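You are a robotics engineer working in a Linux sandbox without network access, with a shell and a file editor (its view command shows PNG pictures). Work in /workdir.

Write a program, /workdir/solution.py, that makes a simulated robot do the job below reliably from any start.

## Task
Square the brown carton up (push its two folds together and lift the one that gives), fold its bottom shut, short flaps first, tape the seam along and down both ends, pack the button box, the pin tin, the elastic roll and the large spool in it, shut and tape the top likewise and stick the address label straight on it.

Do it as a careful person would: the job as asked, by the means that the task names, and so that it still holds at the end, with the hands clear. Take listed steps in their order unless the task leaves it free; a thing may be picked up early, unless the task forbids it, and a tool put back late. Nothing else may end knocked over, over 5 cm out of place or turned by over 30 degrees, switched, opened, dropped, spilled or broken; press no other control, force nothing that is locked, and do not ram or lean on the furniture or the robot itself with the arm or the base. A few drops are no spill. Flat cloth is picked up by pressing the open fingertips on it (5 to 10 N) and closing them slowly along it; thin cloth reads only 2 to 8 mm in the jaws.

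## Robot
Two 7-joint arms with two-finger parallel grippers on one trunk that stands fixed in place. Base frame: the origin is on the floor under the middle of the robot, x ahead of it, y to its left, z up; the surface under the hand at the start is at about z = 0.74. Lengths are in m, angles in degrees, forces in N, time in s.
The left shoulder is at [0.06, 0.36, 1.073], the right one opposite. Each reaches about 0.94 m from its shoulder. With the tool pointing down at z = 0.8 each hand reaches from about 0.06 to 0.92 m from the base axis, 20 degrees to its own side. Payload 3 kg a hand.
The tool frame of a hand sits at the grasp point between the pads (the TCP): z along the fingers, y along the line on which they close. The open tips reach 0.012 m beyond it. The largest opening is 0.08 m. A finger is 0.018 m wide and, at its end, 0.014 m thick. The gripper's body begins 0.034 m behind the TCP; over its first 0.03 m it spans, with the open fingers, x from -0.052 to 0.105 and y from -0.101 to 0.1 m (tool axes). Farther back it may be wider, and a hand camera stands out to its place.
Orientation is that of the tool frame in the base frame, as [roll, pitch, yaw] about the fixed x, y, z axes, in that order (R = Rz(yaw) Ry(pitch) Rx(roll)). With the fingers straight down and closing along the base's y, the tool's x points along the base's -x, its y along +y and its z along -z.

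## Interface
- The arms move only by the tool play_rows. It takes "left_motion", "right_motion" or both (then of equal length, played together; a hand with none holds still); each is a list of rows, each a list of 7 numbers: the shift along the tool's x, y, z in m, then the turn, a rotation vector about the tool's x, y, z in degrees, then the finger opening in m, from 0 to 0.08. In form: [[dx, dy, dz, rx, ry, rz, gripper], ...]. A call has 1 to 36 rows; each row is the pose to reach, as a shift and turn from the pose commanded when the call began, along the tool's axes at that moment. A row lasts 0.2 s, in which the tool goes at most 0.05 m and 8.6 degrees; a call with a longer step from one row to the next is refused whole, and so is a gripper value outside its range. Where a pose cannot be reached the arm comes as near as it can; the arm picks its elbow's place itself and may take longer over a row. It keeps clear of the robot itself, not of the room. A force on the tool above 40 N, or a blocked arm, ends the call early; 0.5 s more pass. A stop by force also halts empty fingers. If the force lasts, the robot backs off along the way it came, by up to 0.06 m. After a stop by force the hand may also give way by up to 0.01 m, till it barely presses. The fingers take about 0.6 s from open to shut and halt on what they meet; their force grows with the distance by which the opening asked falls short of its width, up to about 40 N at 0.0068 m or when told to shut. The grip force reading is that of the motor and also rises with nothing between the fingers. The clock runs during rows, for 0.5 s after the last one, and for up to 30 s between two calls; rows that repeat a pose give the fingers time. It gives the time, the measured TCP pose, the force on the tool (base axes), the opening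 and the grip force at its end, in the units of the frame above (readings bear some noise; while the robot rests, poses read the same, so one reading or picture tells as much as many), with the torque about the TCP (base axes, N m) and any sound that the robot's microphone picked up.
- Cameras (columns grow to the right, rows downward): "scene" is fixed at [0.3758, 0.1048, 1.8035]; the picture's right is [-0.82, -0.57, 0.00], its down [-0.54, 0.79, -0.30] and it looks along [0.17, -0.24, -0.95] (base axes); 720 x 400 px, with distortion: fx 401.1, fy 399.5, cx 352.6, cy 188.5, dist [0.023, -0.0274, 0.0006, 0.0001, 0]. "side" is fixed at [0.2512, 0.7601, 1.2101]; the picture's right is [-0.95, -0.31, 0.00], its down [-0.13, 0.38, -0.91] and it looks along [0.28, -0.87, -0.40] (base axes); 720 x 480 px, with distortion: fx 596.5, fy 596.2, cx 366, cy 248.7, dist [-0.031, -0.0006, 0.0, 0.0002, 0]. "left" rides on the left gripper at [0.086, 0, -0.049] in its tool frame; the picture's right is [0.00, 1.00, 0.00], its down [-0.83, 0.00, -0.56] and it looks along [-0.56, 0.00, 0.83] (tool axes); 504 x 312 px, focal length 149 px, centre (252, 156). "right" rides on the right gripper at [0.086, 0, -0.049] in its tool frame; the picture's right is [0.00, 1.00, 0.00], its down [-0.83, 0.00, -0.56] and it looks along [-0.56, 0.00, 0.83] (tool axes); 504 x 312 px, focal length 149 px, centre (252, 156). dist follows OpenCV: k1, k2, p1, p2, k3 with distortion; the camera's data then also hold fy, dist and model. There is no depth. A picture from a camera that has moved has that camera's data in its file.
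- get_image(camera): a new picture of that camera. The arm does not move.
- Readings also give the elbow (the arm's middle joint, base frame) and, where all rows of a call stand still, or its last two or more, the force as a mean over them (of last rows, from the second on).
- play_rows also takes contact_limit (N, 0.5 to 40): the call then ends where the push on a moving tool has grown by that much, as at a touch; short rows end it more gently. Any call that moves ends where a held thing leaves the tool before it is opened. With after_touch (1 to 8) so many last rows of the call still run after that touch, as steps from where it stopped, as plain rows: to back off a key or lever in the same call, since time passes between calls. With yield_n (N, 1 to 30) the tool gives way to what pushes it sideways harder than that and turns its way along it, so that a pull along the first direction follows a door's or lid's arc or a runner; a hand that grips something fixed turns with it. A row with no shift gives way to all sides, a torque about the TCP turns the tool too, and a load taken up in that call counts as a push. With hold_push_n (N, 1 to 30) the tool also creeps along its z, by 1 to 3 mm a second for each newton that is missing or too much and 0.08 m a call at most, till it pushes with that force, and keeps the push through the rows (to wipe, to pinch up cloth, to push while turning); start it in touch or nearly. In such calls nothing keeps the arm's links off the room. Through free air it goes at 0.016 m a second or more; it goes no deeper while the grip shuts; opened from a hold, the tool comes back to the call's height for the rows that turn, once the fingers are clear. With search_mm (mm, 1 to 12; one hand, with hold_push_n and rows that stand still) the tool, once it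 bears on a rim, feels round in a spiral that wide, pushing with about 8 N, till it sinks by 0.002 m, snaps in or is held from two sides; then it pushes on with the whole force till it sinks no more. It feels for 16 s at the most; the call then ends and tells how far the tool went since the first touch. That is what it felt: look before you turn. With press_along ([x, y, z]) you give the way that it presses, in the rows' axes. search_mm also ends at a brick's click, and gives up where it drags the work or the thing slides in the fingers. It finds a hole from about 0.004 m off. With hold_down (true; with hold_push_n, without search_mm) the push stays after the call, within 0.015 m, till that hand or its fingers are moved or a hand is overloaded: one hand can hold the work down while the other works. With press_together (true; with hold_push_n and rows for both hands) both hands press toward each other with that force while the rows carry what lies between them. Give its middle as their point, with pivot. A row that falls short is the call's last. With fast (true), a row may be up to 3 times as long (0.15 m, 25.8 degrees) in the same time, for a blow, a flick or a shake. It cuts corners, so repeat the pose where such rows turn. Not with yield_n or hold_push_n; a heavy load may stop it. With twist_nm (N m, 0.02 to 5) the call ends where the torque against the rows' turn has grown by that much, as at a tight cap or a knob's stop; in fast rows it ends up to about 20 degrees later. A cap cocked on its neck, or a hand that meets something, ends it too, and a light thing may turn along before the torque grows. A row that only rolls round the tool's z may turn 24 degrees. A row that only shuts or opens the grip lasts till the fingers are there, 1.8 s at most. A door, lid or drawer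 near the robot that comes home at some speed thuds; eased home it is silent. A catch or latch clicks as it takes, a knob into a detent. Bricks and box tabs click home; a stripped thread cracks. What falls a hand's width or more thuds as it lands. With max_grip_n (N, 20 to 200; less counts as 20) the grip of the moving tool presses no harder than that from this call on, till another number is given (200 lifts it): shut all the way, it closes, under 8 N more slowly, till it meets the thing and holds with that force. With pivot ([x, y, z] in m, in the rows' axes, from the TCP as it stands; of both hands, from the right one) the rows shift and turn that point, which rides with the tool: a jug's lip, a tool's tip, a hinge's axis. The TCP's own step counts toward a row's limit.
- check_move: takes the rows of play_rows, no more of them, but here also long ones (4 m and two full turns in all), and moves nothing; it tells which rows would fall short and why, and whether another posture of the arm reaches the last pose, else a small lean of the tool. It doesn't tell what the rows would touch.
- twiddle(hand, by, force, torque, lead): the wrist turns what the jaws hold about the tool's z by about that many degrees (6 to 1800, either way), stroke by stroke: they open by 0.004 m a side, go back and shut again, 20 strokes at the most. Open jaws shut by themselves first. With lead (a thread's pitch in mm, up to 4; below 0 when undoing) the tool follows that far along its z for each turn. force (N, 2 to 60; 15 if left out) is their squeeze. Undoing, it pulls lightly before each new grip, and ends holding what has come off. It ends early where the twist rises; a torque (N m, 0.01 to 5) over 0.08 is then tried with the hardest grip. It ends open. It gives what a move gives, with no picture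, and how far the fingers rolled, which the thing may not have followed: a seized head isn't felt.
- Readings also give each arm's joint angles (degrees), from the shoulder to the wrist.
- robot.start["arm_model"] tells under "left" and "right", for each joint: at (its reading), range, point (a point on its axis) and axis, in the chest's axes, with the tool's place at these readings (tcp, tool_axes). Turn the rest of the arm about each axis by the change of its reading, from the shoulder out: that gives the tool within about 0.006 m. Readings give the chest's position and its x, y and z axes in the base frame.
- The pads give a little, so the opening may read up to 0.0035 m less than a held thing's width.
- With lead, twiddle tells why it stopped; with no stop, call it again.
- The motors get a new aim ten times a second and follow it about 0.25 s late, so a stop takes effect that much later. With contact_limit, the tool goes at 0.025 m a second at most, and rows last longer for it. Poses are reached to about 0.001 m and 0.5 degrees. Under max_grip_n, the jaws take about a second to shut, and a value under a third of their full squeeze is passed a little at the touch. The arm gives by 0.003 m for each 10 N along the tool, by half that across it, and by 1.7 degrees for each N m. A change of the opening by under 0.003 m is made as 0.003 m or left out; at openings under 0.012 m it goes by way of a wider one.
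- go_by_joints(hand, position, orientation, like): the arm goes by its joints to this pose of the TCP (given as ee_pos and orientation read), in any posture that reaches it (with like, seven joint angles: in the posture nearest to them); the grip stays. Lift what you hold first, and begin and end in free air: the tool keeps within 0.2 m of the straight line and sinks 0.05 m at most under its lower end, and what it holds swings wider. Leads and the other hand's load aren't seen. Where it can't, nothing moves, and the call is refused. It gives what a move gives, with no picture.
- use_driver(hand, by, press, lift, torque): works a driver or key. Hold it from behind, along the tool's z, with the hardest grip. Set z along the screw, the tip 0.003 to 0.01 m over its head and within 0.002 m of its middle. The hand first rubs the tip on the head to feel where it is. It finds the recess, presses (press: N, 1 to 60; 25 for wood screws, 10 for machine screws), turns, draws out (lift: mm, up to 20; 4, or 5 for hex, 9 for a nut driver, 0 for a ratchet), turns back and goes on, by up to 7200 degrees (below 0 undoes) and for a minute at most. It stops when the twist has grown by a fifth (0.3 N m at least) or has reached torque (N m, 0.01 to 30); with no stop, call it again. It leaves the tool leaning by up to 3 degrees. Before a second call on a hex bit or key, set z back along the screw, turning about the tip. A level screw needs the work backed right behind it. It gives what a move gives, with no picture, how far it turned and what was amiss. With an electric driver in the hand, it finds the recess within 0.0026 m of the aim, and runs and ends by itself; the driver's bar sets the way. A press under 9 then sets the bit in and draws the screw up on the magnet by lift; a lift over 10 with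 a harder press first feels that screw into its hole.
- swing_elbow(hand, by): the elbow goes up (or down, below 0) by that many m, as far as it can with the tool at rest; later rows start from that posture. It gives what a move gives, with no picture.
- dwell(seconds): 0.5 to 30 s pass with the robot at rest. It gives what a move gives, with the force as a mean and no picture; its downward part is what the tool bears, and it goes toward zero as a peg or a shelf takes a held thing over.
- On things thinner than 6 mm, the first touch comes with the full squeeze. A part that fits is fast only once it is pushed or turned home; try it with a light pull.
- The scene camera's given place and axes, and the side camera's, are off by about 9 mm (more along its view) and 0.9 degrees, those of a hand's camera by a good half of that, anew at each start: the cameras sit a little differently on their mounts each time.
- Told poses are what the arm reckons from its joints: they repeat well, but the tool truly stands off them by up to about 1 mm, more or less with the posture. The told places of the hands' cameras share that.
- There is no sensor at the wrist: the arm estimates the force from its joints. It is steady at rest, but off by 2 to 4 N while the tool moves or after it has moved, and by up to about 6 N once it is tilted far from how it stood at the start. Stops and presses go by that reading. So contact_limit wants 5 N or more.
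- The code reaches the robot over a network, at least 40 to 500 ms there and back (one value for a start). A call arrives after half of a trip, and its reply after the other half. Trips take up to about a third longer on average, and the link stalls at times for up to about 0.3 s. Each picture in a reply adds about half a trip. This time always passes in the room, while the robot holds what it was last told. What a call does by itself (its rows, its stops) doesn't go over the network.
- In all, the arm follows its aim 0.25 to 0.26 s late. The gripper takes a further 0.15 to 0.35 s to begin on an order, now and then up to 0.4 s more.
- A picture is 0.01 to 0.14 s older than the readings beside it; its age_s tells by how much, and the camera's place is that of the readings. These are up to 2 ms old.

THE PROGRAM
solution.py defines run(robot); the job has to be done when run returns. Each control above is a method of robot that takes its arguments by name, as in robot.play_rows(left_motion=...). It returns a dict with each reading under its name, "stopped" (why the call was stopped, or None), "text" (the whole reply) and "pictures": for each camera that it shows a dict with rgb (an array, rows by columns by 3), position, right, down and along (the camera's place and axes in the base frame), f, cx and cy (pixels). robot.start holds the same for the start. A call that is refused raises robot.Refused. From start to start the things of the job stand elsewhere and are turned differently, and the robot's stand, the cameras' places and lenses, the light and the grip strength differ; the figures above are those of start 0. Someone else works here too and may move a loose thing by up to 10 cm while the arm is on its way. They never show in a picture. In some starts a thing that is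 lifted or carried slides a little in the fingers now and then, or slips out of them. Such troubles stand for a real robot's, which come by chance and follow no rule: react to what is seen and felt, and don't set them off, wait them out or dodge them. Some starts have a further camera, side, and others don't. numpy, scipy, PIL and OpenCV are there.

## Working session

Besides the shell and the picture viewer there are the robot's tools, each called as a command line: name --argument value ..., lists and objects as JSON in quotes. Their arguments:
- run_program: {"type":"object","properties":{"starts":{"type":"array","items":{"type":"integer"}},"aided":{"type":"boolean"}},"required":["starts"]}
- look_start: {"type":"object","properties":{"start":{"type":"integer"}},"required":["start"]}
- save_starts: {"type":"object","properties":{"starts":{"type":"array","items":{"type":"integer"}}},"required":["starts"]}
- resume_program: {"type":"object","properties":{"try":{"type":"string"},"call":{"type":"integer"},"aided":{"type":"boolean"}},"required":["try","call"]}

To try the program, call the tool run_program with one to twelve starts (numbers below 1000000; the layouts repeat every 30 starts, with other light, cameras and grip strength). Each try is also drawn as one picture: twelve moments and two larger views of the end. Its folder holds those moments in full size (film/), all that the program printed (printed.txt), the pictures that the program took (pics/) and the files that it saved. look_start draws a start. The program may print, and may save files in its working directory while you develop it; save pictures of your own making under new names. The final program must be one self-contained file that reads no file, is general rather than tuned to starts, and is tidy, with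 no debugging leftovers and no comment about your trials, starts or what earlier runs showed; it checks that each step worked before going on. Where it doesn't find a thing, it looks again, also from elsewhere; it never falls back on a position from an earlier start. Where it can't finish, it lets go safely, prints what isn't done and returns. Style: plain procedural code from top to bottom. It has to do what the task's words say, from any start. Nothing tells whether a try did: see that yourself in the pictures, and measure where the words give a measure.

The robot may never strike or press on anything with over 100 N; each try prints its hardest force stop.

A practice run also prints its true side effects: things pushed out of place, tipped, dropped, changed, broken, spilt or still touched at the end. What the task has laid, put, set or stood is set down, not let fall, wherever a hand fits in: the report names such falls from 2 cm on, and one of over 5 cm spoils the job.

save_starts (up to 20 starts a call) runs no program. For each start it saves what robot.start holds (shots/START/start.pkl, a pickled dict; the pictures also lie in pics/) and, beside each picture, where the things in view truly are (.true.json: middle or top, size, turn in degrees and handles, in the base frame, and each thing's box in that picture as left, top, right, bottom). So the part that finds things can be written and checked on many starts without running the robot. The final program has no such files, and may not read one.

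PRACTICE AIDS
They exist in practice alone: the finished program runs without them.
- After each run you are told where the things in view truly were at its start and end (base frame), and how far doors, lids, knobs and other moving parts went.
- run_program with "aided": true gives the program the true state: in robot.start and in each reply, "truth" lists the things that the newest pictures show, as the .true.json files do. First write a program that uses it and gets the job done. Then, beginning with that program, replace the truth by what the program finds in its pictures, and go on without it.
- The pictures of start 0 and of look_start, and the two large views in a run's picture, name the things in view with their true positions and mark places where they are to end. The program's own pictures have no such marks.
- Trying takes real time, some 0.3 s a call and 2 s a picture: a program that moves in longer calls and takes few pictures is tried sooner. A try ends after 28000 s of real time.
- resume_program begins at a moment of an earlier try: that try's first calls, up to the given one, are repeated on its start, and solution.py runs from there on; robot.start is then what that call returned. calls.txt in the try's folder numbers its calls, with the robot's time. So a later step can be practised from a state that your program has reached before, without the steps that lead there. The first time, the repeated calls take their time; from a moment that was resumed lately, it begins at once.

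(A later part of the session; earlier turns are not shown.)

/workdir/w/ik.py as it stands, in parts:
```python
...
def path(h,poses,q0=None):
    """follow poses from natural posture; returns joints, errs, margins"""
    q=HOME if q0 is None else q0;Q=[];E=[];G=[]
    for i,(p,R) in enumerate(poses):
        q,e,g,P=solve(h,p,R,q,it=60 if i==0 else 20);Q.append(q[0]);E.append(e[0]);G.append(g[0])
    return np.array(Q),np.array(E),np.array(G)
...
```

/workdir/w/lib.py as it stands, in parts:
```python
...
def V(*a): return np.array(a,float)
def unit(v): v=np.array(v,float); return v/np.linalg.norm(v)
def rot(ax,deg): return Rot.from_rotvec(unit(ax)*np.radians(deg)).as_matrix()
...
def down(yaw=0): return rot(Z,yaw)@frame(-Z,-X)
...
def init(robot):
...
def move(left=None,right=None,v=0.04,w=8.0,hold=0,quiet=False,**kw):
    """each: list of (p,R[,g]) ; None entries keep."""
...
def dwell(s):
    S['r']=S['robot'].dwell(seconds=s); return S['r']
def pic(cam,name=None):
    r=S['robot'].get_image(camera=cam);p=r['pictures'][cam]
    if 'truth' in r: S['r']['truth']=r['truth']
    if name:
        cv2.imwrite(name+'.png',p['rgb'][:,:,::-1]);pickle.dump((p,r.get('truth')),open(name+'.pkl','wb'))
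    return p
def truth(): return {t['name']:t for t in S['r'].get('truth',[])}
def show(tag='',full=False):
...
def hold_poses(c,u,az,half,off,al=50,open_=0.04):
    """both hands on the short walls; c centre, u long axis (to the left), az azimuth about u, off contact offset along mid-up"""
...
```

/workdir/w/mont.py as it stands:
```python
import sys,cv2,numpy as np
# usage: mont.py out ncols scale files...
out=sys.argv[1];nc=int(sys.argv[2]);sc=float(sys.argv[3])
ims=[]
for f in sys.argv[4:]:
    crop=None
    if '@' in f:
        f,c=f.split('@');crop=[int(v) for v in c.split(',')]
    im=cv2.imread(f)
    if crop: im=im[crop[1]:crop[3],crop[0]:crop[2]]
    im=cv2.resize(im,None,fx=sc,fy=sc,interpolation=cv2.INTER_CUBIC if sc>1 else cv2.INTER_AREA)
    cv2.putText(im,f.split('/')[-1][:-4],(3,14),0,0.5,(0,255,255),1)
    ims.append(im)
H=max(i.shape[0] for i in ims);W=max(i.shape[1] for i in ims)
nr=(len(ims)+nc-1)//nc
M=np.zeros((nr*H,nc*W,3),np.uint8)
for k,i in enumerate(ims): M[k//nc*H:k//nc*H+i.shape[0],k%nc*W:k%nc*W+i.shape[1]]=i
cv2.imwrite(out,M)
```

run_program --starts '[0]' --aided true

```text
start 0: the program ran to its end; ended at 68 s after 35 calls; force stops 2, the hardest at 40 N; side effects: none; picture: runs/024_start0/film.png
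truly, at the start (base frame, m): brown carton middle [0.58, -0.15, 0.742], turned -90.0 degrees; button box middle [0.453, 0.183, 0.76], turned -11.0 degrees; brown carton inside top [0.535, -0.15, 0.813], turned -90.0 degrees; pin tin middle [0.554, 0.158, 0.758], turned -19.0 degrees; elastic roll middle [0.474, 0.268, 0.76], turned -14.0 degrees; large spool middle [0.575, 0.244, 0.776], turned -14.0 degrees; address label middle [0.719, 0.07, 0.815], turned -90.0 degrees; notions board middle [0.514, 0.213, 0.744], turned -14.0 degrees; grey cardigan middle [0.745, 0.309, 0.768], its own corners (two of the hem, then the upper outer ends) [[0.753, 0.383, 0.743], [0.815, 0.23, 0.743], [0.744, 0.255, 0.745], [0.688, 0.311, 0.742]], the middle of its top edge [0.802, 0.337, 0.742], 16% lying open; brown carton back top flap middle [0.666, -0.29, 0.751], turned to 0.0 degrees (shut 90.0, open 0.0); brown carton back wall middle [0.58, -0.29, 0.751], turned to 178.0 degrees (shut 90.0, open 0.0); brown carton back bottom flap middle [0.494, -0.29, 0.751], turned to 0.0 degrees (shut 90.0, open 0.0); label feeder middle [0.745, 0.07, 0.777], turned -90.0 degrees; brown carton front top flap middle [0.666, -0.15, 0.742], turned to 0.0 degrees (shut 90.0, open 0.0); brown carton left top flap middle [0.662, -0.12, 0.748], turned to 0.0 degrees (shut 90.0, open 0.0); brown carton left wall middle [0.58, -0.12, 0.748], turned to 2.0 degrees (shut 90.0, open 0.0)
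truly, at the end (base frame, m): brown carton middle [0.582, -0.147, 0.742], turned -90.0 degrees; button box middle [0.453, 0.183, 0.76], turned -11.0 degrees; brown carton inside top [0.537, -0.147, 0.813], turned -90.0 degrees; pin tin middle [0.554, 0.158, 0.758], turned -19.0 degrees; elastic roll middle [0.474, 0.268, 0.76], turned -14.0 degrees; large spool middle [0.575, 0.244, 0.776], turned -14.0 degrees; address label middle [0.719, 0.07, 0.815], turned -90.0 degrees; brown carton left wall middle [0.582, -0.117, 0.748], turned to 2.0 degrees (shut 90.0, open 0.0); brown carton left bottom flap middle [0.499, -0.116, 0.748], turned to 0.0 degrees (shut 90.0, open 0.0); brown carton left top flap middle [0.664, -0.117, 0.748], turned to 0.0 degrees (shut 90.0, open 0.0); label feeder middle [0.745, 0.07, 0.777], turned -90.0 degrees; brown carton front bottom flap middle [0.495, -0.146, 0.742], turned to 0.1 degrees (shut 90.0, open 0.0); brown carton front top flap middle [0.668, -0.148, 0.742], turned to 0.1 degrees (shut 90.0, open 0.0); notions board middle [0.514, 0.213, 0.744], turned -14.0 degrees; grey cardigan middle [0.745, 0.309, 0.768], its own corners (two of the hem, then the upper outer ends) [[0.753, 0.383, 0.743], [0.815, 0.23, 0.743], [0.744, 0.255, 0.745], [0.688, 0.311, 0.742]], the middle of its top edge [0.802, 0.337, 0.742], 16% lying open; brown carton back wall middle [0.581, -0.287, 0.751], turned to 178.0 degrees (shut 90.0, open 0.0)
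truly, parts that move: brown carton back top flap turns from 90 (shut) to 0 (open) degrees: 0 at the start, 0 to 0 on the way, 0 at the end; brown carton back wall turns from 90 (shut) to 0 (open) degrees: 178 at the start, 178 to 178 on the way, 178 at the end; brown carton back bottom flap turns from 90 (shut) to 0 (open) degrees: 0 at the start, 0 to 0 on the way, 0 at the end; brown carton front top flap turns from 90 (shut) to 0 (open) degrees: 0 at the start, 0 to 0.1 on the way, 0.1 at the end; brown carton left top flap turns from 90 (shut) to 0 (open) degrees: 0 at the start, 0 to 0 on the way, 0 at the end; brown carton left wall turns from 90 (shut) to 0 (open) degrees: 2 at the start, 2 to 2 on the way, 2 at the end; brown carton left bottom flap turns from 90 (shut) to 0 (open) degrees: 0 at the start, 0 to 0 on the way, 0 at the end; brown carton front bottom flap turns from 90 (shut) to 0 (open) degrees: 0 at the start, 0 to 0.1 on the way, 0.1 at the end
H  C [0.581, -0.148, 0.745] yaw -90.0 tilt 2 Bb=0 Bf=0 Bl=0 Tb=0 Tf=0 Tl=0 Wb=178 Wl=2
back wall tilt
   !! stopped in row 10 (right hand): the force on the tool changed by as much as was asked; the commanded pose now lies on the row's line, as far along as the tool got
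t=41.0 R p=[ 0.58   -0.2902  0.7654] err=6.5mm/0.1 F=[-7.6 -3.3 20.2] w=0.0 j=[ 1 47  6 95  0 78  6]
t=43.2 R p=[ 0.5948 -0.2894  0.7656] err=6.7mm/0.2 F=[-7.5 -1.6 19.8] w=0.0 j=[ 1 49  6 91  0 80  6]
TRUTH  C [0.595, -0.147, 0.745] yaw -90.0 tilt 2 Bb=0 Bf=0 Bl=0 Tb=0 Tf=0 Tl=0 Wb=178 Wl=2
t=45.4 R p=[ 0.5856 -0.2896  0.7657] err=8.9mm/0.7 F=[ 7.5 -1.4 15.4] w=0.0 j=[ 1 47  6 94  0 78  6]
TRUTH  C [0.586, -0.147, 0.745] yaw -90.0 tilt 2 Bb=0 Bf=0 Bl=0 Tb=0 Tf=0 Tl=0 Wb=178 Wl=2
t=47.6 R p=[ 0.5705 -0.2897  0.7656] err=8.7mm/0.7 F=[ 6.9 -0.4 14.3] w=0.0 j=[ 1 45  6 99  0 76  6]
TRUTH  C [0.573, -0.147, 0.745] yaw -91.0 tilt 2 Bb=0 Bf=0 Bl=0 Tb=0 Tf=0 Tl=0 Wb=178 Wl=2
t=49.8 R p=[ 0.58   -0.2893  0.7655] err=6.7mm/0.3 F=[-8.3 -2.2 20.3] w=0.0 j=[ 1 47  6 95  0 78  6]
TRUTH  C [0.581, -0.147, 0.745] yaw -90.0 tilt 2 Bb=0 Bf=0 Bl=0 Tb=0 Tf=0 Tl=0 Wb=178 Wl=2
table
   !! stopped in row 10 (right hand): the force on the tool changed by as much as was asked; the commanded pose now lies on the row's line, as far along as the tool got
t=60.1 R p=[0.5815 0.0197 0.7524] err=6.9mm/0.3 F=[-5.7 -4.  14.3] w=0.0 j=[ 30  45   7 102  -9  33  42]
t=61.4 R p=[0.5862 0.0215 0.7523] err=12.6mm/0.3 F=[-1.2  0.3  0.4] w=0.0 j=[ 29  46   7 101  -9  34  42]
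   !! stopped in row 4 (right hand): the force on the tool passed its limit at 40 N (the readings are from after the stop); the commanded pose is now the measured one
TRUTH  C [0.582, -0.147, 0.742] yaw -90.0 tilt 0 Bf=0 Bl=0 Tf=0 Tl=0 Wb=178 Wl=2
t=63.2 R p=[0.586  0.0211 0.7523] err=8.2mm/0.6 F=[ 7.2  4.  10.4] w=0.0 j=[ 29  46   7 102  -9  33  42]
TRUTH  C [0.582, -0.147, 0.742] yaw -90.0 tilt 0 Bf=0 Bl=0 Tf=0 Tl=0 Wb=178 Wl=2
t=65.4 R p=[0.5713 0.0185 0.7523] err=8.4mm/0.5 F=[ 5.5 -1.7 11.2] w=0.0 j=[ 30  44   7 105  -9  31  42]
TRUTH  C [0.582, -0.147, 0.742] yaw -90.0 tilt 0 Bf=0 Bl=0 Tf=0 Tl=0 Wb=178 Wl=2
t=67.0 R p=[0.5737 0.0192 0.7523] err=10.4mm/0.0 F=[-0.3 -0.4  2.6] w=0.0 j=[ 30  44   7 104  -9  32  42]
   !! stopped in row 5 (right hand): the force on the tool passed its limit at 40 N (the readings are from after the stop); the commanded pose is now the measured one
TRUTH  C [0.582, -0.147, 0.742] yaw -90.0 tilt 0 Bf=0 Bl=0 Tf=0 Tl=0 Wb=178 Wl=2
```

```bash
cd /workdir; head -24 runs/024_start0/printed.txt | cut -c1-150
```

```text
left wall
   !! stopped in row 10 (right hand): the force on the tool changed by as much as was asked; the commanded pose now lies on the row's line, as far alo
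t=8.7 R p=[ 0.58   -0.1197  0.7619] err=6.5mm/0.3 F=[-4.1 -3.6 17.3] w=0.0 j=[ 19  36   5 120  -7  25  30]
t=10.9 R p=[ 0.5952 -0.1185  0.7617] err=6.4mm/0.3 F=[-4.3 -0.5 15.4] w=0.0 j=[ 19  37   5 117  -7  26  29]
TRUTH  C [0.595, -0.149, 0.742] yaw -90.0 tilt 0 Bb=0 Bf=0 Bl=0 Tb=0 Tf=0 Tl=0 Wb=178 Wl=2
t=13.1 R p=[ 0.5832 -0.1199  0.7619] err=7.1mm/0.7 F=[ 4.5  0.1 14.6] w=0.0 j=[ 19  36   5 120  -7  25  30]
TRUTH  C [0.583, -0.15, 0.742] yaw -90.0 tilt 0 Bb=0 Bf=0 Bl=0 Tb=0 Tf=0 Tl=0 Wb=178 Wl=2
t=15.3 R p=[ 0.5687 -0.1192  0.762 ] err=7.4mm/0.7 F=[ 4.7 -0.1 13. ] w=0.0 j=[ 20  34   5 122  -7  23  30]
TRUTH  C [0.569, -0.149, 0.742] yaw -89.0 tilt 0 Bb=0 Bf=0 Bl=0 Tb=0 Tf=0 Tl=0 Wb=178 Wl=2
t=17.6 R p=[ 0.5794 -0.1184  0.7619] err=6.7mm/0.3 F=[-5.6  0.7 17. ] w=0.0 j=[ 19  36   5 120  -7  25  30]
TRUTH  C [0.58, -0.148, 0.742] yaw -89.0 tilt 0 Bb=0 Bf=0 Bl=0 Tb=0 Tf=0 Tl=0 Wb=178 Wl=2
back wall
   !! stopped in row 10 (right hand): the force on the tool changed by as much as was asked; the commanded pose now lies on the row's line, as far alo
t=24.9 R p=[ 0.5796 -0.2906  0.7627] err=6.3mm/0.1 F=[-6.1 -2.4 16.9] w=0.0 j=[  4  30   3 130  -5  19  11]
t=27.1 R p=[ 0.5941 -0.2899  0.7628] err=6.4mm/0.1 F=[-6.8 -0.7 17.8] w=0.0 j=[  3  32   3 128  -5  21  11]
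TRUTH  C [0.594, -0.148, 0.745] yaw -89.0 tilt 2 Bb=0 Bf=0 Bl=0 Tb=0 Tf=0 Tl=0 Wb=178 Wl=2
t=29.4 R p=[ 0.5845 -0.2904  0.763 ] err=8.2mm/0.6 F=[ 5.6  1.3 13.4] w=0.0 j=[  4  31   3 130  -5  19  12]
TRUTH  C [0.586, -0.148, 0.745] yaw -90.0 tilt 2 Bb=0 Bf=0 Bl=0 Tb=0 Tf=0 Tl=0 Wb=178 Wl=2
t=31.6 R p=[ 0.5689 -0.2902  0.763 ] err=7.9mm/0.6 F=[ 5.7 -1.2 12.3] w=0.0 j=[  4  29   3 133  -5  17  12]
TRUTH  C [0.572, -0.149, 0.745] yaw -90.0 tilt 2 Bb=0 Bf=0 Bl=0 Tb=0 Tf=0 Tl=0 Wb=178 Wl=2
t=33.8 R p=[ 0.5795 -0.2896  0.7629] err=6.5mm/0.1 F=[-6.6  0.2 19.2] w=0.0 j=[  4  30   3 130  -5  19  11]
TRUTH  C [0.581, -0.148, 0.745] yaw -90.0 tilt 2 Bb=0 Bf=0 Bl=0 Tb=0 Tf=0 Tl=0 Wb=178 Wl=2
back wall tilt
   !! stopped in row 10 (right hand): the force on the tool changed by as much as was asked; the commanded pose now lies on the row's line, as far alo
```

```bash
cd /workdir; cat > solution.py <<'E'
import sys;sys.path.insert(0,'/workdir/w')
from lib import *
def run(robot):
    init(robot)
    c=V(0.583,-0.161,0.8135);u=rot(Z,-2)@Y;f=np.cross(u,Z)
    off=0.01*Z;a0=0
    for al,g,half in((40,0.04,0.0985),):
        print('TEST',al,g,half)
        move(**hold_poses(c,u,a0,0.112,off,al,open_=g),v=0.02,hold=3,quiet=True)
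        move(**hold_poses(c,u,a0,half,off,al,open_=g),v=0.004,hold=3)
        for d in(V(0,0,-0.004),V(0,0,-0.012),V(0,0,-0.008),V(0.02,0,-0.008),V(0,0,-0.008),V(0,0,0.0),V(0,0,0.01),V(0,0,0.02)):
            print(d);move(**hold_poses(c+d,u,a0,half,off,al,open_=g),v=0.002,hold=3);show()
E
```

```text
(no output)
```

resume_program --try "018_start0" --call 60 --aided true

```text
start 0: the program ran to its end; ended at 123 s after 10 calls; force stops 0; side effects: np carton right is still touched; np carton left is still touched; picture: runs/025_start0/film.png
truly, at the start (base frame, m): brown carton middle [0.58, -0.15, 0.742], turned -90.0 degrees; button box middle [0.453, 0.183, 0.76], turned -11.0 degrees; brown carton inside top [0.535, -0.15, 0.813], turned -90.0 degrees; pin tin middle [0.554, 0.158, 0.758], turned -19.0 degrees; elastic roll middle [0.474, 0.268, 0.76], turned -14.0 degrees; large spool middle [0.575, 0.244, 0.776], turned -14.0 degrees; address label middle [0.719, 0.07, 0.815], turned -90.0 degrees; notions board middle [0.514, 0.213, 0.744], turned -14.0 degrees; grey cardigan middle [0.745, 0.309, 0.768], its own corners (two of the hem, then the upper outer ends) [[0.753, 0.383, 0.743], [0.815, 0.23, 0.743], [0.744, 0.255, 0.745], [0.688, 0.311, 0.742]], the middle of its top edge [0.802, 0.337, 0.742], 16% lying open; brown carton back top flap middle [0.666, -0.29, 0.751], turned to 0.0 degrees (shut 90.0, open 0.0); brown carton back wall middle [0.58, -0.29, 0.751], turned to 178.0 degrees (shut 90.0, open 0.0); brown carton back bottom flap middle [0.494, -0.29, 0.751], turned to 0.0 degrees (shut 90.0, open 0.0); label feeder middle [0.745, 0.07, 0.777], turned -90.0 degrees; brown carton front top flap middle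 [0.666, -0.15, 0.742], turned to 0.0 degrees (shut 90.0, open 0.0); brown carton left top flap middle [0.662, -0.12, 0.748], turned to 0.0 degrees (shut 90.0, open 0.0); brown carton left wall middle [0.58, -0.12, 0.748], turned to 2.0 degrees (shut 90.0, open 0.0)
truly, at the end (base frame, m): brown carton middle [0.583, -0.157, 0.743], turned -92.0 degrees; button box middle [0.453, 0.183, 0.76], turned -11.0 degrees; pin tin middle [0.554, 0.158, 0.758], turned -19.0 degrees; elastic roll middle [0.474, 0.268, 0.76], turned -14.0 degrees; large spool middle [0.575, 0.244, 0.776], turned -14.0 degrees; address label middle [0.719, 0.071, 0.815], turned -90.0 degrees; brown carton left wall middle [0.587, -0.058, 0.814], turned to 87.5 degrees (shut 90.0, open 0.0); brown carton right wall middle [0.579, -0.261, 0.816], turned to 87.5 degrees (shut 90.0, open 0.0); brown carton right top flap middle [0.661, -0.265, 0.816], turned to -0.0 degrees (shut 90.0, open 0.0); brown carton left top flap middle [0.669, -0.063, 0.814], turned to 2.5 degrees (shut 90.0, open 0.0); brown carton left bottom flap middle [0.505, -0.055, 0.814], turned to 0.0 degrees (shut 90.0, open 0.0); brown carton right bottom flap middle [0.496, -0.258, 0.816], turned to -0.0 degrees (shut 90.0, open 0.0); brown carton back wall middle [0.583, -0.162, 0.886], turned to 92.6 degrees (shut 90.0, open 0.0); brown carton back top flap middle [0.669, -0.165, 0.887], turned to -1.2 degrees (shut 90.0, open 0.0); brown carton back bottom flap middle [0.497, -0.158, 0.886], turned to 0.0 degrees (shut 90.0, open 0.0); brown carton front bottom flap middle [0.497, -0.154, 0.744], turned to 1.1 degrees (shut 90.0, open 0.0)
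truly, parts that move: brown carton back top flap turns from 90 (shut) to 0 (open) degrees: 0 at the start, -1.3 to 0 on the way, -1.2 at the end; brown carton back wall turns from 90 (shut) to 0 (open) degrees: 178 at the start, 91.4 to 178 on the way, 92.6 at the end; brown carton back bottom flap turns from 90 (shut) to 0 (open) degrees: 0 at the start, 0 to 0 on the way, 0 at the end; brown carton front top flap turns from 90 (shut) to 0 (open) degrees: 0 at the start, 0 to 0.2 on the way, 0.2 at the end; brown carton left top flap turns from 90 (shut) to 0 (open) degrees: 0 at the start, 0 to 2.6 on the way, 2.5 at the end; brown carton left wall turns from 90 (shut) to 0 (open) degrees: 2 at the start, 2 to 88.6 on the way, 87.5 at the end; brown carton right wall turns from 90 (shut) to 0 (open) degrees: 88.6 at the start, 87.5 to 88.6 on the way, 87.5 at the end; brown carton left bottom flap turns from 90 (shut) to 0 (open) degrees: 0 at the start, 0 to 0 on the way, 0 at the end
tilt 0 Bb=0 Bf=1 Bl=0 Br=-0 Tb=-1 Tl=3 Tr=-0 Wb=92 Wl=88 Wr=88
[ 0.     0.    -0.012]
t=108.6 L p=[ 0.5882 -0.042   0.8123] err=5.7mm/0.5 F=[-0.9  8.7  4.3] w=0.0401 j=[ 20  40  12 107  79  36  48]
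t=108.6 R p=[ 0.5801 -0.2792  0.8125] err=4.9mm/0.6 F=[-0.8 -6.4  2.8] w=0.0401 j=[ 11  30 -15 124  74  61  31]
TRUTH  C [0.583, -0.158, 0.742] yaw -92.0 tilt 0 Bf=1 Bl=0 Br=-0 Tb=-1 Tf=0 Tl=3 Tr=-0 Wb=92 Wl=88 Wr=88
[ 0.     0.    -0.008]
t=110.2 L p=[ 0.5879 -0.0419  0.8157] err=5.8mm/0.5 F=[-0.7  9.3  2.8] w=0.0401 j=[ 20  40  12 107  79  37  48]
t=110.2 R p=[ 0.5798 -0.2791  0.8162] err=4.8mm/0.6 F=[ 0.5 -8.   3.1] w=0.0401 j=[ 11  29 -15 125  74  61  31]
TRUTH  C [0.583, -0.158, 0.742] yaw -92.0 tilt 0 Bb=0 Bl=0 Br=-0 Tb=-1 Tf=0 Tl=3 Tr=-0 Wb=92 Wl=88 Wr=88
[ 0.02   0.    -0.008]
t=113.4 L p=[ 0.6078 -0.0424  0.8161] err=5.3mm/0.6 F=[-2.4  9.3  2.2] w=0.0401 j=[ 20  42  11 104  76  38  51]
t=113.4 R p=[ 0.5995 -0.2793  0.8168] err=4.9mm/0.6 F=[-1.3 -7.3  1.3] w=0.0401 j=[ 10  31 -15 121  73  62  33]
TRUTH  C [0.583, -0.158, 0.742] yaw -92.0 tilt 0 Bb=0 Bl=0 Br=-0 Tb=-1 Tf=0 Tl=3 Tr=-0 Wb=92 Wl=88 Wr=88
[ 0.     0.    -0.008]
t=116.7 L p=[ 0.5881 -0.0421  0.8158] err=5.6mm/0.5 F=[ 0.8 10.5  2.1] w=0.0401 j=[ 20  40  12 107  79  36  48]
t=116.7 R p=[ 0.5799 -0.279   0.8165] err=4.7mm/0.6 F=[-0.5 -7.5  1.4] w=0.0401 j=[ 11  29 -15 125  74  60  31]
TRUTH  C [0.583, -0.158, 0.742] yaw -92.0 tilt 0 Bb=0 Bl=0 Br=-0 Tb=-1 Tf=0 Tl=2 Tr=-0 Wb=92 Wl=88 Wr=88
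[0. 0. 0.]
t=118.7 L p=[ 0.5878 -0.042   0.8241] err=5.7mm/0.6 F=[0.9 9.4 0.6] w=0.0401 j=[ 20  38  12 108  78  37  49]
t=118.7 R p=[ 0.5794 -0.2791  0.8244] err=4.7mm/0.6 F=[-0.3 -7.7 -0.4] w=0.0401 j=[ 11  28 -15 125  73  61  32]
TRUTH  C [0.583, -0.158, 0.742] yaw -92.0 tilt 0 Bb=0 Bf=1 Bl=0 Br=-0 Tb=-1 Tl=2 Tr=-0 Wb=92 Wl=88 Wr=88
[0.   0.   0.01]
t=120.9 L p=[ 0.5882 -0.0422  0.8338] err=5.6mm/0.5 F=[-0.2  9.4  0.9] w=0.0401 j=[ 20  37  12 108  78  37  50]
t=120.9 R p=[ 0.5794 -0.2793  0.8347] err=4.9mm/0.6 F=[ 1.3 -8.6  0.1] w=0.0401 j=[ 11  26 -15 126  72  61  33]
TRUTH  C [0.583, -0.157, 0.743] yaw -92.0 tilt 0 Bb=0 Bl=0 Br=-0 Tb=-1 Tf=0 Tl=2 Tr=-0 Wb=92 Wl=88 Wr=88
[0.   0.   0.02]
t=123.1 L p=[ 0.5876 -0.0423  0.8437] err=5.4mm/0.6 F=[0.4 8.3 1.4] w=0.0401 j=[ 20  36  12 109  77  37  51]
t=123.1 R p=[ 0.5798 -0.2794  0.8451] err=5.1mm/0.6 F=[ -0.2 -10.    0.9] w=0.0401 j=[ 11  25 -15 126  71  61  34]
TRUTH  C [0.583, -0.157, 0.743] yaw -92.0 tilt 1 Bb=0 Bf=1 Bl=0 Br=-0 Tb=-1 Tl=2 Tr=-0 Wb=93 Wl=88 Wr=88
```

```bash
cd /workdir; cat > solution.py <<'E'
import sys;sys.path.insert(0,'/workdir/w')
from lib import *
def run(robot):
    init(robot)
    c=V(0.583,-0.161,0.8135);u=rot(Z,-2)@Y;f=np.cross(u,Z)
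    off=0.025*Z;a0=0
    for al,g,half in((15,0.04,0.099),(15,0.0,0.099),(3,0.0,0.1)):
        print('TEST',al,g,half)
        move(**hold_poses(c,u,a0,0.112,off,al,open_=g),v=0.02,hold=3,quiet=True)
        move(**hold_poses(c,u,a0,half,off,al,open_=g),v=0.004,hold=3)
        for d in(V(0,0,0.012),V(0,0,0)):
            print(d);move(**hold_poses(c+d,u,a0,half,off,al,open_=g),v=0.002,hold=3,quiet=True);show()
        move(**hold_poses(c,u,a0,0.112,off,al,open_=g),v=0.02,quiet=True)
    pic('side','s1')
E
```

```text
(no output)
```

resume_program --try "018_start0" --call 60 --aided true

```text
start 0: the program ran to its end; ended at 130 s after 16 calls; force stops 0; side effects: none; picture: runs/026_start0/film.png
truly, at the start (base frame, m): brown carton middle [0.58, -0.15, 0.742], turned -90.0 degrees; button box middle [0.453, 0.183, 0.76], turned -11.0 degrees; brown carton inside top [0.535, -0.15, 0.813], turned -90.0 degrees; pin tin middle [0.554, 0.158, 0.758], turned -19.0 degrees; elastic roll middle [0.474, 0.268, 0.76], turned -14.0 degrees; large spool middle [0.575, 0.244, 0.776], turned -14.0 degrees; address label middle [0.719, 0.07, 0.815], turned -90.0 degrees; notions board middle [0.514, 0.213, 0.744], turned -14.0 degrees; grey cardigan middle [0.745, 0.309, 0.768], its own corners (two of the hem, then the upper outer ends) [[0.753, 0.383, 0.743], [0.815, 0.23, 0.743], [0.744, 0.255, 0.745], [0.688, 0.311, 0.742]], the middle of its top edge [0.802, 0.337, 0.742], 16% lying open; brown carton back top flap middle [0.666, -0.29, 0.751], turned to 0.0 degrees (shut 90.0, open 0.0); brown carton back wall middle [0.58, -0.29, 0.751], turned to 178.0 degrees (shut 90.0, open 0.0); brown carton back bottom flap middle [0.494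, -0.29, 0.751], turned to 0.0 degrees (shut 90.0, open 0.0); label feeder middle [0.745, 0.07, 0.777], turned -90.0 degrees; brown carton front top flap middle [0.666, -0.15, 0.742], turned to 0.0 degrees (shut 90.0, open 0.0); brown carton left top flap middle [0.662, -0.12, 0.748], turned to 0.0 degrees (shut 90.0, open 0.0); brown carton left wall middle [0.58, -0.12, 0.748], turned to 2.0 degrees (shut 90.0, open 0.0)
truly, at the end (base frame, m): brown carton middle [0.584, -0.158, 0.742], turned -92.0 degrees; button box middle [0.453, 0.183, 0.76], turned -11.0 degrees; pin tin middle [0.554, 0.158, 0.758], turned -19.0 degrees; elastic roll middle [0.474, 0.268, 0.76], turned -14.0 degrees; large spool middle [0.575, 0.244, 0.776], turned -14.0 degrees; address label middle [0.719, 0.071, 0.815], turned -90.0 degrees; brown carton left wall middle [0.587, -0.058, 0.814], turned to 88.3 degrees (shut 90.0, open 0.0); brown carton right wall middle [0.58, -0.262, 0.814], turned to 88.3 degrees (shut 90.0, open 0.0); brown carton left bottom flap middle [0.505, -0.055, 0.814], turned to 0.0 degrees (shut 90.0, open 0.0); brown carton right bottom flap middle [0.497, -0.258, 0.813], turned to -0.0 degrees (shut 90.0, open 0.0); brown carton right top flap middle [0.662, -0.265, 0.813], turned to -0.0 degrees (shut 90.0, open 0.0); brown carton left top flap middle [0.67, -0.063, 0.814], turned to 2.5 degrees (shut 90.0, open 0.0); brown carton back wall middle [0.583, -0.162, 0.885], turned to 91.7 degrees (shut 90.0, open 0.0); brown carton back bottom flap middle [0.497, -0.158, 0.885], turned to 0.0 degrees (shut 90.0, open 0.0); brown carton back top flap middle [0.67, -0.165, 0.886], turned to -1.2 degrees (shut 90.0, open 0.0); brown carton front bottom flap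 middle [0.497, -0.155, 0.742], turned to 1.1 degrees (shut 90.0, open 0.0)
truly, parts that move: brown carton back top flap turns from 90 (shut) to 0 (open) degrees: 0 at the start, -1.3 to 0 on the way, -1.2 at the end; brown carton back wall turns from 90 (shut) to 0 (open) degrees: 178 at the start, 91.1 to 178 on the way, 91.7 at the end; brown carton back bottom flap turns from 90 (shut) to 0 (open) degrees: 0 at the start, 0 to 0 on the way, 0 at the end; brown carton front top flap turns from 90 (shut) to 0 (open) degrees: 0 at the start, 0 to 0 on the way, 0 at the end; brown carton left top flap turns from 90 (shut) to 0 (open) degrees: 0 at the start, 0 to 2.6 on the way, 2.5 at the end; brown carton left wall turns from 90 (shut) to 0 (open) degrees: 2 at the start, 2 to 88.9 on the way, 88.3 at the end; brown carton right wall turns from 90 (shut) to 0 (open) degrees: 88.6 at the start, 88.2 to 88.9 on the way, 88.3 at the end; brown carton left bottom flap turns from 90 (shut) to 0 (open) degrees: 0 at the start, 0 to 0 on the way, 0 at the end
restored state of t= 100.7 now 100.7
TEST 15 0.04 0.099
t=105.1 L p=[ 0.5874 -0.0431  0.8326] err=5.1mm/0.3 F=[-1.2 10.5  4.5] w=0.0401 j=[ 12  44  14 107  95  58  30]
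t=105.1 R p=[ 0.5797 -0.2784  0.833 ] err=4.6mm/0.4 F=[-1.2 -7.7  4.5] w=0.0401 j=[  0  37 -13 119  80  86  23]
[0.    0.    0.012]
TRUTH  C [0.584, -0.159, 0.753] yaw -92.0 tilt 0 Bb=0 Bf=1 Bl=0 Br=-0 Tb=-1 Tl=3 Tr=-0 Wb=91 Wl=89 Wr=89
[0. 0. 0.]
TRUTH  C [0.584, -0.159, 0.742] yaw -92.0 tilt 0 Bb=0 Bf=1 Bl=0 Br=-0 Tb=-1 Tl=3 Tr=-0 Wb=91 Wl=89 Wr=89
TEST 15 0.0 0.099
t=114.6 L p=[ 0.5878 -0.0432  0.8326] err=5.0mm/0.3 F=[1.1 9.7 4.3] w=0.0 j=[ 11  44  15 107  95  58  30]
t=114.6 R p=[ 0.5799 -0.2784  0.8332] err=4.6mm/0.4 F=[-0.8 -6.8  3.4] w=0.0 j=[  1  37 -14 119  81  86  23]
[0.    0.    0.012]
TRUTH  C [0.585, -0.158, 0.753] yaw -92.0 tilt 0 Bb=0 Bf=1 Bl=0 Br=-0 Tb=-1 Tl=3 Tr=-0 Wb=92 Wl=88 Wr=88
[0. 0. 0.]
TRUTH  C [0.584, -0.159, 0.742] yaw -92.0 tilt 0 Bb=0 Bf=1 Bl=0 Br=-0 Tb=-1 Tl=2 Tr=-0 Wb=92 Wl=88 Wr=88
TEST 3 0.0 0.1
t=123.8 L p=[ 0.5875 -0.0448  0.8302] err=3.9mm/0.2 F=[-1.4  7.8  6.3] w=0.0 j=[  7  49  17 105  98  69  24]
t=123.8 R p=[ 0.5796 -0.2771  0.8297] err=3.8mm/0.3 F=[-1.  -6.3  5.3] w=0.0 j=[ -4  43 -10 115  82  97  20]
[0.    0.    0.012]
TRUTH  C [0.584, -0.158, 0.753] yaw -92.0 tilt 0 Bb=0 Bf=1 Bl=0 Br=-0 Tb=-1 Tl=2 Tr=-0 Wb=92 Wl=88 Wr=88
[0. 0. 0.]
TRUTH  C [0.584, -0.159, 0.742] yaw -92.0 tilt 0 Bb=0 Bf=1 Bl=0 Br=-0 Tb=-1 Tl=2 Tr=-0 Wb=92 Wl=88 Wr=88
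```

```bash
cd /workdir; cat > solution.py <<'E'
import sys;sys.path.insert(0,'/workdir/w')
from lib import *
def run(robot):
    init(robot)
    c=V(0.583,-0.161,0.8135);u=rot(Z,-2)@Y;f=np.cross(u,Z)
    off=-0.015*f+0.035*Z;a0=-25;al=14;hf=0.099
    move(**hold_poses(c,u,a0,0.112,off,al),v=0.02,hold=1)
    pic('side','s1')
    move(**hold_poses(c,u,a0,hf,off,al),v=0.004,hold=2);show()
    c2=c+V(0,0,0.08)
    move(**hold_poses(c2,u,a0,hf,off,al),v=0.02,hold=2);show()
    P=[hold_poses(c2,u,a0+a,hf,rot(u,a)@off,al) for a in np.linspace(0,90,16)[1:]]
    move(left=[p['left'] for p in P],right=[p['right'] for p in P],hold=2);show()
    pic('side','s2')
    c3=V(c[0],c[1],0.74+0.1205)
    o2=rot(u,90)@off
    move(**hold_poses(c3+0.004*Z,u,a0+90,hf,o2,al),v=0.01,hold=2);show()
    move(**hold_poses(c3,u,a0+90,hf,o2,al),v=0.01,hold=2);show()
    move(**hold_poses(c3,u,a0+90,0.115,o2,al),v=0.004,hold=2);show()
    move(**hold_poses(c3,u,a0+90,0.14,o2+0.1*Z,al),hold=2);show()
    pic('side','s3');pic('scene','s4')
E
```

```text
(no output)
```

resume_program --try "018_start0" --call 60 --aided true

```text
start 0: the program ran to its end; ended at 117 s after 12 calls; force stops 3, the hardest at 46 N; side effects: none; picture: runs/027_start0/film.png
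truly, at the start (base frame, m): brown carton middle [0.58, -0.15, 0.742], turned -90.0 degrees; button box middle [0.453, 0.183, 0.76], turned -11.0 degrees; brown carton inside top [0.535, -0.15, 0.813], turned -90.0 degrees; pin tin middle [0.554, 0.158, 0.758], turned -19.0 degrees; elastic roll middle [0.474, 0.268, 0.76], turned -14.0 degrees; large spool middle [0.575, 0.244, 0.776], turned -14.0 degrees; address label middle [0.719, 0.07, 0.815], turned -90.0 degrees; notions board middle [0.514, 0.213, 0.744], turned -14.0 degrees; grey cardigan middle [0.745, 0.309, 0.768], its own corners (two of the hem, then the upper outer ends) [[0.753, 0.383, 0.743], [0.815, 0.23, 0.743], [0.744, 0.255, 0.745], [0.688, 0.311, 0.742]], the middle of its top edge [0.802, 0.337, 0.742], 16% lying open; brown carton back top flap middle [0.666, -0.29, 0.751], turned to 0.0 degrees (shut 90.0, open 0.0); brown carton back wall middle [0.58, -0.29, 0.751], turned to 178.0 degrees (shut 90.0, open 0.0); brown carton back bottom flap middle [0.494, -0.29, 0.751], turned to 0.0 degrees (shut 90.0, open 0.0); label feeder middle [0.745, 0.07, 0.777], turned -90.0 degrees; brown carton front top flap middle [0.666, -0.15, 0.742], turned to 0.0 degrees (shut 90.0, open 0.0); brown carton left top flap middle [0.662, -0.12, 0.748], turned to 0.0 degrees (shut 90.0, open 0.0); brown carton left wall middle [0.58, -0.12, 0.748], turned to 2.0 degrees (shut 90.0, open 0.0)
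truly, at the end (base frame, m): brown carton middle [0.518, -0.158, 0.861], turned -91.0 degrees; button box middle [0.453, 0.183, 0.76], turned -11.0 degrees; brown carton inside top [0.589, -0.16, 0.906], turned -91.0 degrees; pin tin middle [0.554, 0.158, 0.758], turned -19.0 degrees; elastic roll middle [0.474, 0.268, 0.76], turned -14.0 degrees; large spool middle [0.575, 0.244, 0.776], turned -14.0 degrees; address label middle [0.719, 0.071, 0.815], turned -90.0 degrees; brown carton right bottom flap middle [0.586, -0.268, 0.944], turned to -0.0 degrees (shut 90.0, open 0.0); brown carton left bottom flap middle [0.592, -0.064, 0.944], turned to 0.7 degrees (shut 90.0, open 0.0); brown carton right wall middle [0.586, -0.268, 0.861], turned to 85.2 degrees (shut 90.0, open 0.0); brown carton left wall middle [0.592, -0.064, 0.861], turned to 85.2 degrees (shut 90.0, open 0.0); brown carton back bottom flap middle [0.66, -0.173, 0.948], turned to 0.0 degrees (shut 90.0, open 0.0); brown carton front bottom flap middle [0.518, -0.158, 0.948], turned to 1.1 degrees (shut 90.0, open 0.0); brown carton back wall middle [0.66, -0.173, 0.861], turned to 94.8 degrees (shut 90.0, open 0.0); brown carton right top flap middle [0.586, -0.268, 0.779], turned to -0.0 degrees (shut 90.0, open 0.0); brown carton left top flap middle [0.592, -0.066, 0.779], turned to 2.5 degrees (shut 90.0, open 0.0)
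truly, parts that move: brown carton back top flap turns from 90 (shut) to 0 (open) degrees: 0 at the start, -1.3 to 0 on the way, -1.2 at the end; brown carton back wall turns from 90 (shut) to 0 (open) degrees: 178 at the start, 88.6 to 178 on the way, 94.8 at the end; brown carton back bottom flap turns from 90 (shut) to 0 (open) degrees: 0 at the start, 0 to 0 on the way, 0 at the end; brown carton front top flap turns from 90 (shut) to 0 (open) degrees: 0 at the start, 0 to 0 on the way, 0 at the end; brown carton left top flap turns from 90 (shut) to 0 (open) degrees: 0 at the start, 0 to 2.6 on the way, 2.5 at the end; brown carton left wall turns from 90 (shut) to 0 (open) degrees: 2 at the start, 2 to 91.4 on the way, 85.2 at the end; brown carton right wall turns from 90 (shut) to 0 (open) degrees: 88.6 at the start, 85.2 to 91.4 on the way, 85.2 at the end; brown carton left bottom flap turns from 90 (shut) to 0 (open) degrees: 0 at the start, 0 to 0.7 on the way, 0.7 at the end
92.0 tilt 0 Bb=0 Bf=1 Bl=0 Br=-0 Tb=-1 Tl=3 Tr=-0 Wb=91 Wl=89 Wr=89
t=106.4 L p=[ 0.5752 -0.0428  0.922 ] err=5.2mm/0.5 F=[-0.1  7.7  1.7] w=0.0401 j=[ 14  29  13 117 105  58   6]
t=106.4 R p=[ 0.567  -0.278   0.9232] err=4.7mm/0.6 F=[-0.6 -5.2  4.8] w=0.0401 j=[  1  21 -14 130  83  85   3]
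TRUTH  C [0.584, -0.161, 0.822] yaw -92.0 tilt 0 Bb=0 Bl=0 Br=-0 Tb=-1 Tl=3 Tr=-0 Wb=90 Wl=90 Wr=90
t=110.4 L p=[ 0.6181 -0.0445  0.9045] err=5.2mm/0.2 F=[0.5 9.8 3.9] w=0.0401 j=[ 11  46  11  96  84  77 106]
t=110.4 R p=[ 0.6096 -0.2794  0.9058] err=4.7mm/0.3 F=[ 1.1 -7.3  4.6] w=0.0401 j=[  0  40 -14 105  73 105  96]
TRUTH  C [0.513, -0.16, 0.892] yaw -93.0 tilt 90 Bb=0 Bl=0 Br=-0 Tb=-1 Tl=3 Tr=-0 Wb=89 Wl=91 Wr=91
t=111.9 L p=[ 0.619  -0.0458  0.8965] err=19.9mm/3.9 F=[-1.2  3.6  4.2] w=0.0398 j=[ 12  45  10  97  84  73 105]
t=111.9 R p=[ 0.6104 -0.2823  0.8836] err=10.1mm/0.3 F=[ 1.  -1.3  2.3] w=0.0398 j=[  0  44 -15 103  74 105  94]
   !! stopped in row 4 (left hand): the force on the tool passed its limit at 46 N (the readings are from after the stop); the commanded pose is now the measured one
TRUTH  C [0.518, -0.152, 0.868] yaw -92.0 tilt 84 Bb=0 Bl=0 Br=-0 Tb=-1 Tl=3 Tr=-0 Wb=94 Wl=86 Wr=86
t=113.2 L p=[ 0.6197 -0.0463  0.8956] err=23.0mm/4.3 F=[1.1 1.  3. ] w=0.0401 j=[ 12  45  11  97  84  73 104]
t=113.2 R p=[ 0.6104 -0.2829  0.8787] err=10.0mm/0.5 F=[2.1 1.2 3.8] w=0.0401 j=[  0  44 -15 103  74 105  94]
   !! stopped in row 4 (left hand): the force on the tool passed its limit at 45 N (the readings are from after the stop); the commanded pose is now the measured one
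TRUTH  C [0.518, -0.155, 0.865] yaw -92.0 tilt 88 Bb=0 Bl=0 Br=-0 Tb=-1 Tl=2 Tr=-0 Wb=94 Wl=86 Wr=86
t=115.1 L p=[ 0.6186 -0.0439  0.8945] err=24.0mm/5.4 F=[-0.8  0.9  3. ] w=0.0401 j=[ 12  45  11  97  83  73 103]
t=115.1 R p=[ 0.6095 -0.2883  0.8741] err=3.0mm/0.2 F=[0.7 1.9 4. ] w=0.0401 j=[ -1  45 -15 102  73 106  94]
   !! stopped in row 7 (left hand): the force on the tool passed its limit at 46 N (the readings are from after the stop); the commanded pose is now the measured one
TRUTH  C [0.518, -0.158, 0.861] yaw -91.0 tilt 90 Bb=0 Bl=1 Br=-0 Tb=-1 Tl=2 Tr=-0 Wb=95 Wl=85 Wr=85
t=116.8 L p=[ 0.6181 -0.008   0.9721] err=1.0mm/1.4 F=[0.8 1.  2.8] w=0.0401 j=[  6  37  12 101  83  81 109]
t=116.8 R p=[ 0.6065 -0.3166  0.9732] err=1.2mm/0.2 F=[0.  0.9 3.5] w=0.0401 j=[ -3  34 -17 105  70 110 101]
TRUTH  C [0.518, -0.158, 0.861] yaw -91.0 tilt 90 Bb=0 Bf=1 Bl=1 Br=-0 Tl=2 Tr=-0 Wb=95 Wl=85 Wr=85
```

```bash
cd /workdir; python3 w/mont.py /tmp/m.png 2 1 runs/027_start0/s1.png runs/027_start0/s2.png runs/027_start0/s3.png runs/027_start0/s4.png; tail -4 runs/027_start0/calls.txt
```

```text
69 115.1 s play_rows
70 116.8 s play_rows
71 116.9 s get_image
72 117.1 s get_image
```

View /tmp/m.png

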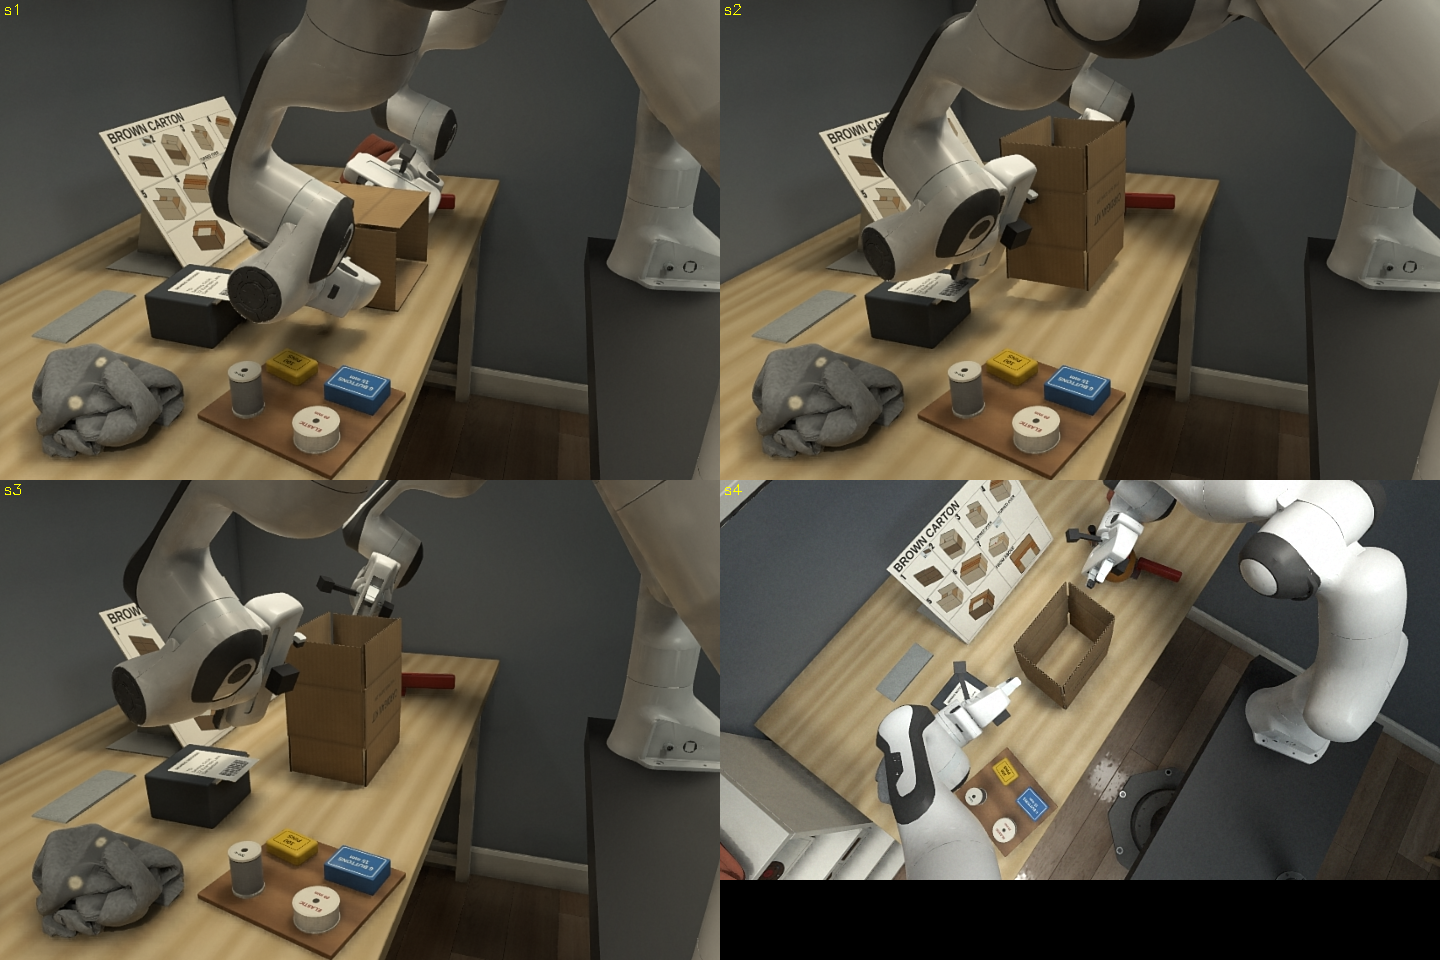

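```bash
cd /workdir; cat >> w/lib.py <<'E'
TIPS=np.array([[sx*0.009,sy*0.014,0.012] for sx in(1,-1) for sy in(1,-1)])
def on_flap(hinge,out,gam,r,R,gap=0.0):
    """TCP so that the closed fingertip touches the outer face of a flap turned in by gam, r from its hinge"""
    s,c=np.sin(np.radians(gam)),np.cos(np.radians(gam))
    d=Z*c-out*s;n=out*c+Z*s
    P=TIPS@R.T
    return hinge+d*(r-P.mean(0)@d)+n*(0.00175+gap-(P@n).min())
E
cat > solution.py <<'E'
import sys;sys.path.insert(0,'/workdir/w')
from lib import *
def run(robot):
    init(robot)
    T=truth()
    for n,t in T.items():
        if 'flap' in n: print(n,t['centre'],t['pivot'],t['axis'])
    hl=V(0.592,-0.064,0.909);hr=V(0.586,-0.268,0.909);u=unit(hl-hr)
    RL=rot(X,-48)@down(0);RR=rot(X,48)@down(0)
    def P(g,r=0.045,gap=0): return dict(left=(on_flap(hl,u,g,r,RL,gap),RL,0.0),right=(on_flap(hr,-u,g,r,RR,gap),RR,0.0))
    def sweep(a,b):
        L=[P(g) for g in np.linspace(a,b,int(abs(b-a)/8)+2)[1:]]
        move(left=[l['left'] for l in L],right=[l['right'] for l in L],hold=2);show(b)
    q=P(0,gap=0.03);move(**{h:(q[h][0]+0.05*Z,)+q[h][1:] for h in q})
    move(**P(0,gap=0.01));show()
    sweep(0,45);sweep(45,90);pic('side','s1');pic('scene','s2')
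    sweep(90,0);sweep(0,105);sweep(105,0)
    move(**P(0,gap=0.02));dwell(5);show()
    pic('side','s3');pic('scene','s4')
E
```

```text
(no output)
```

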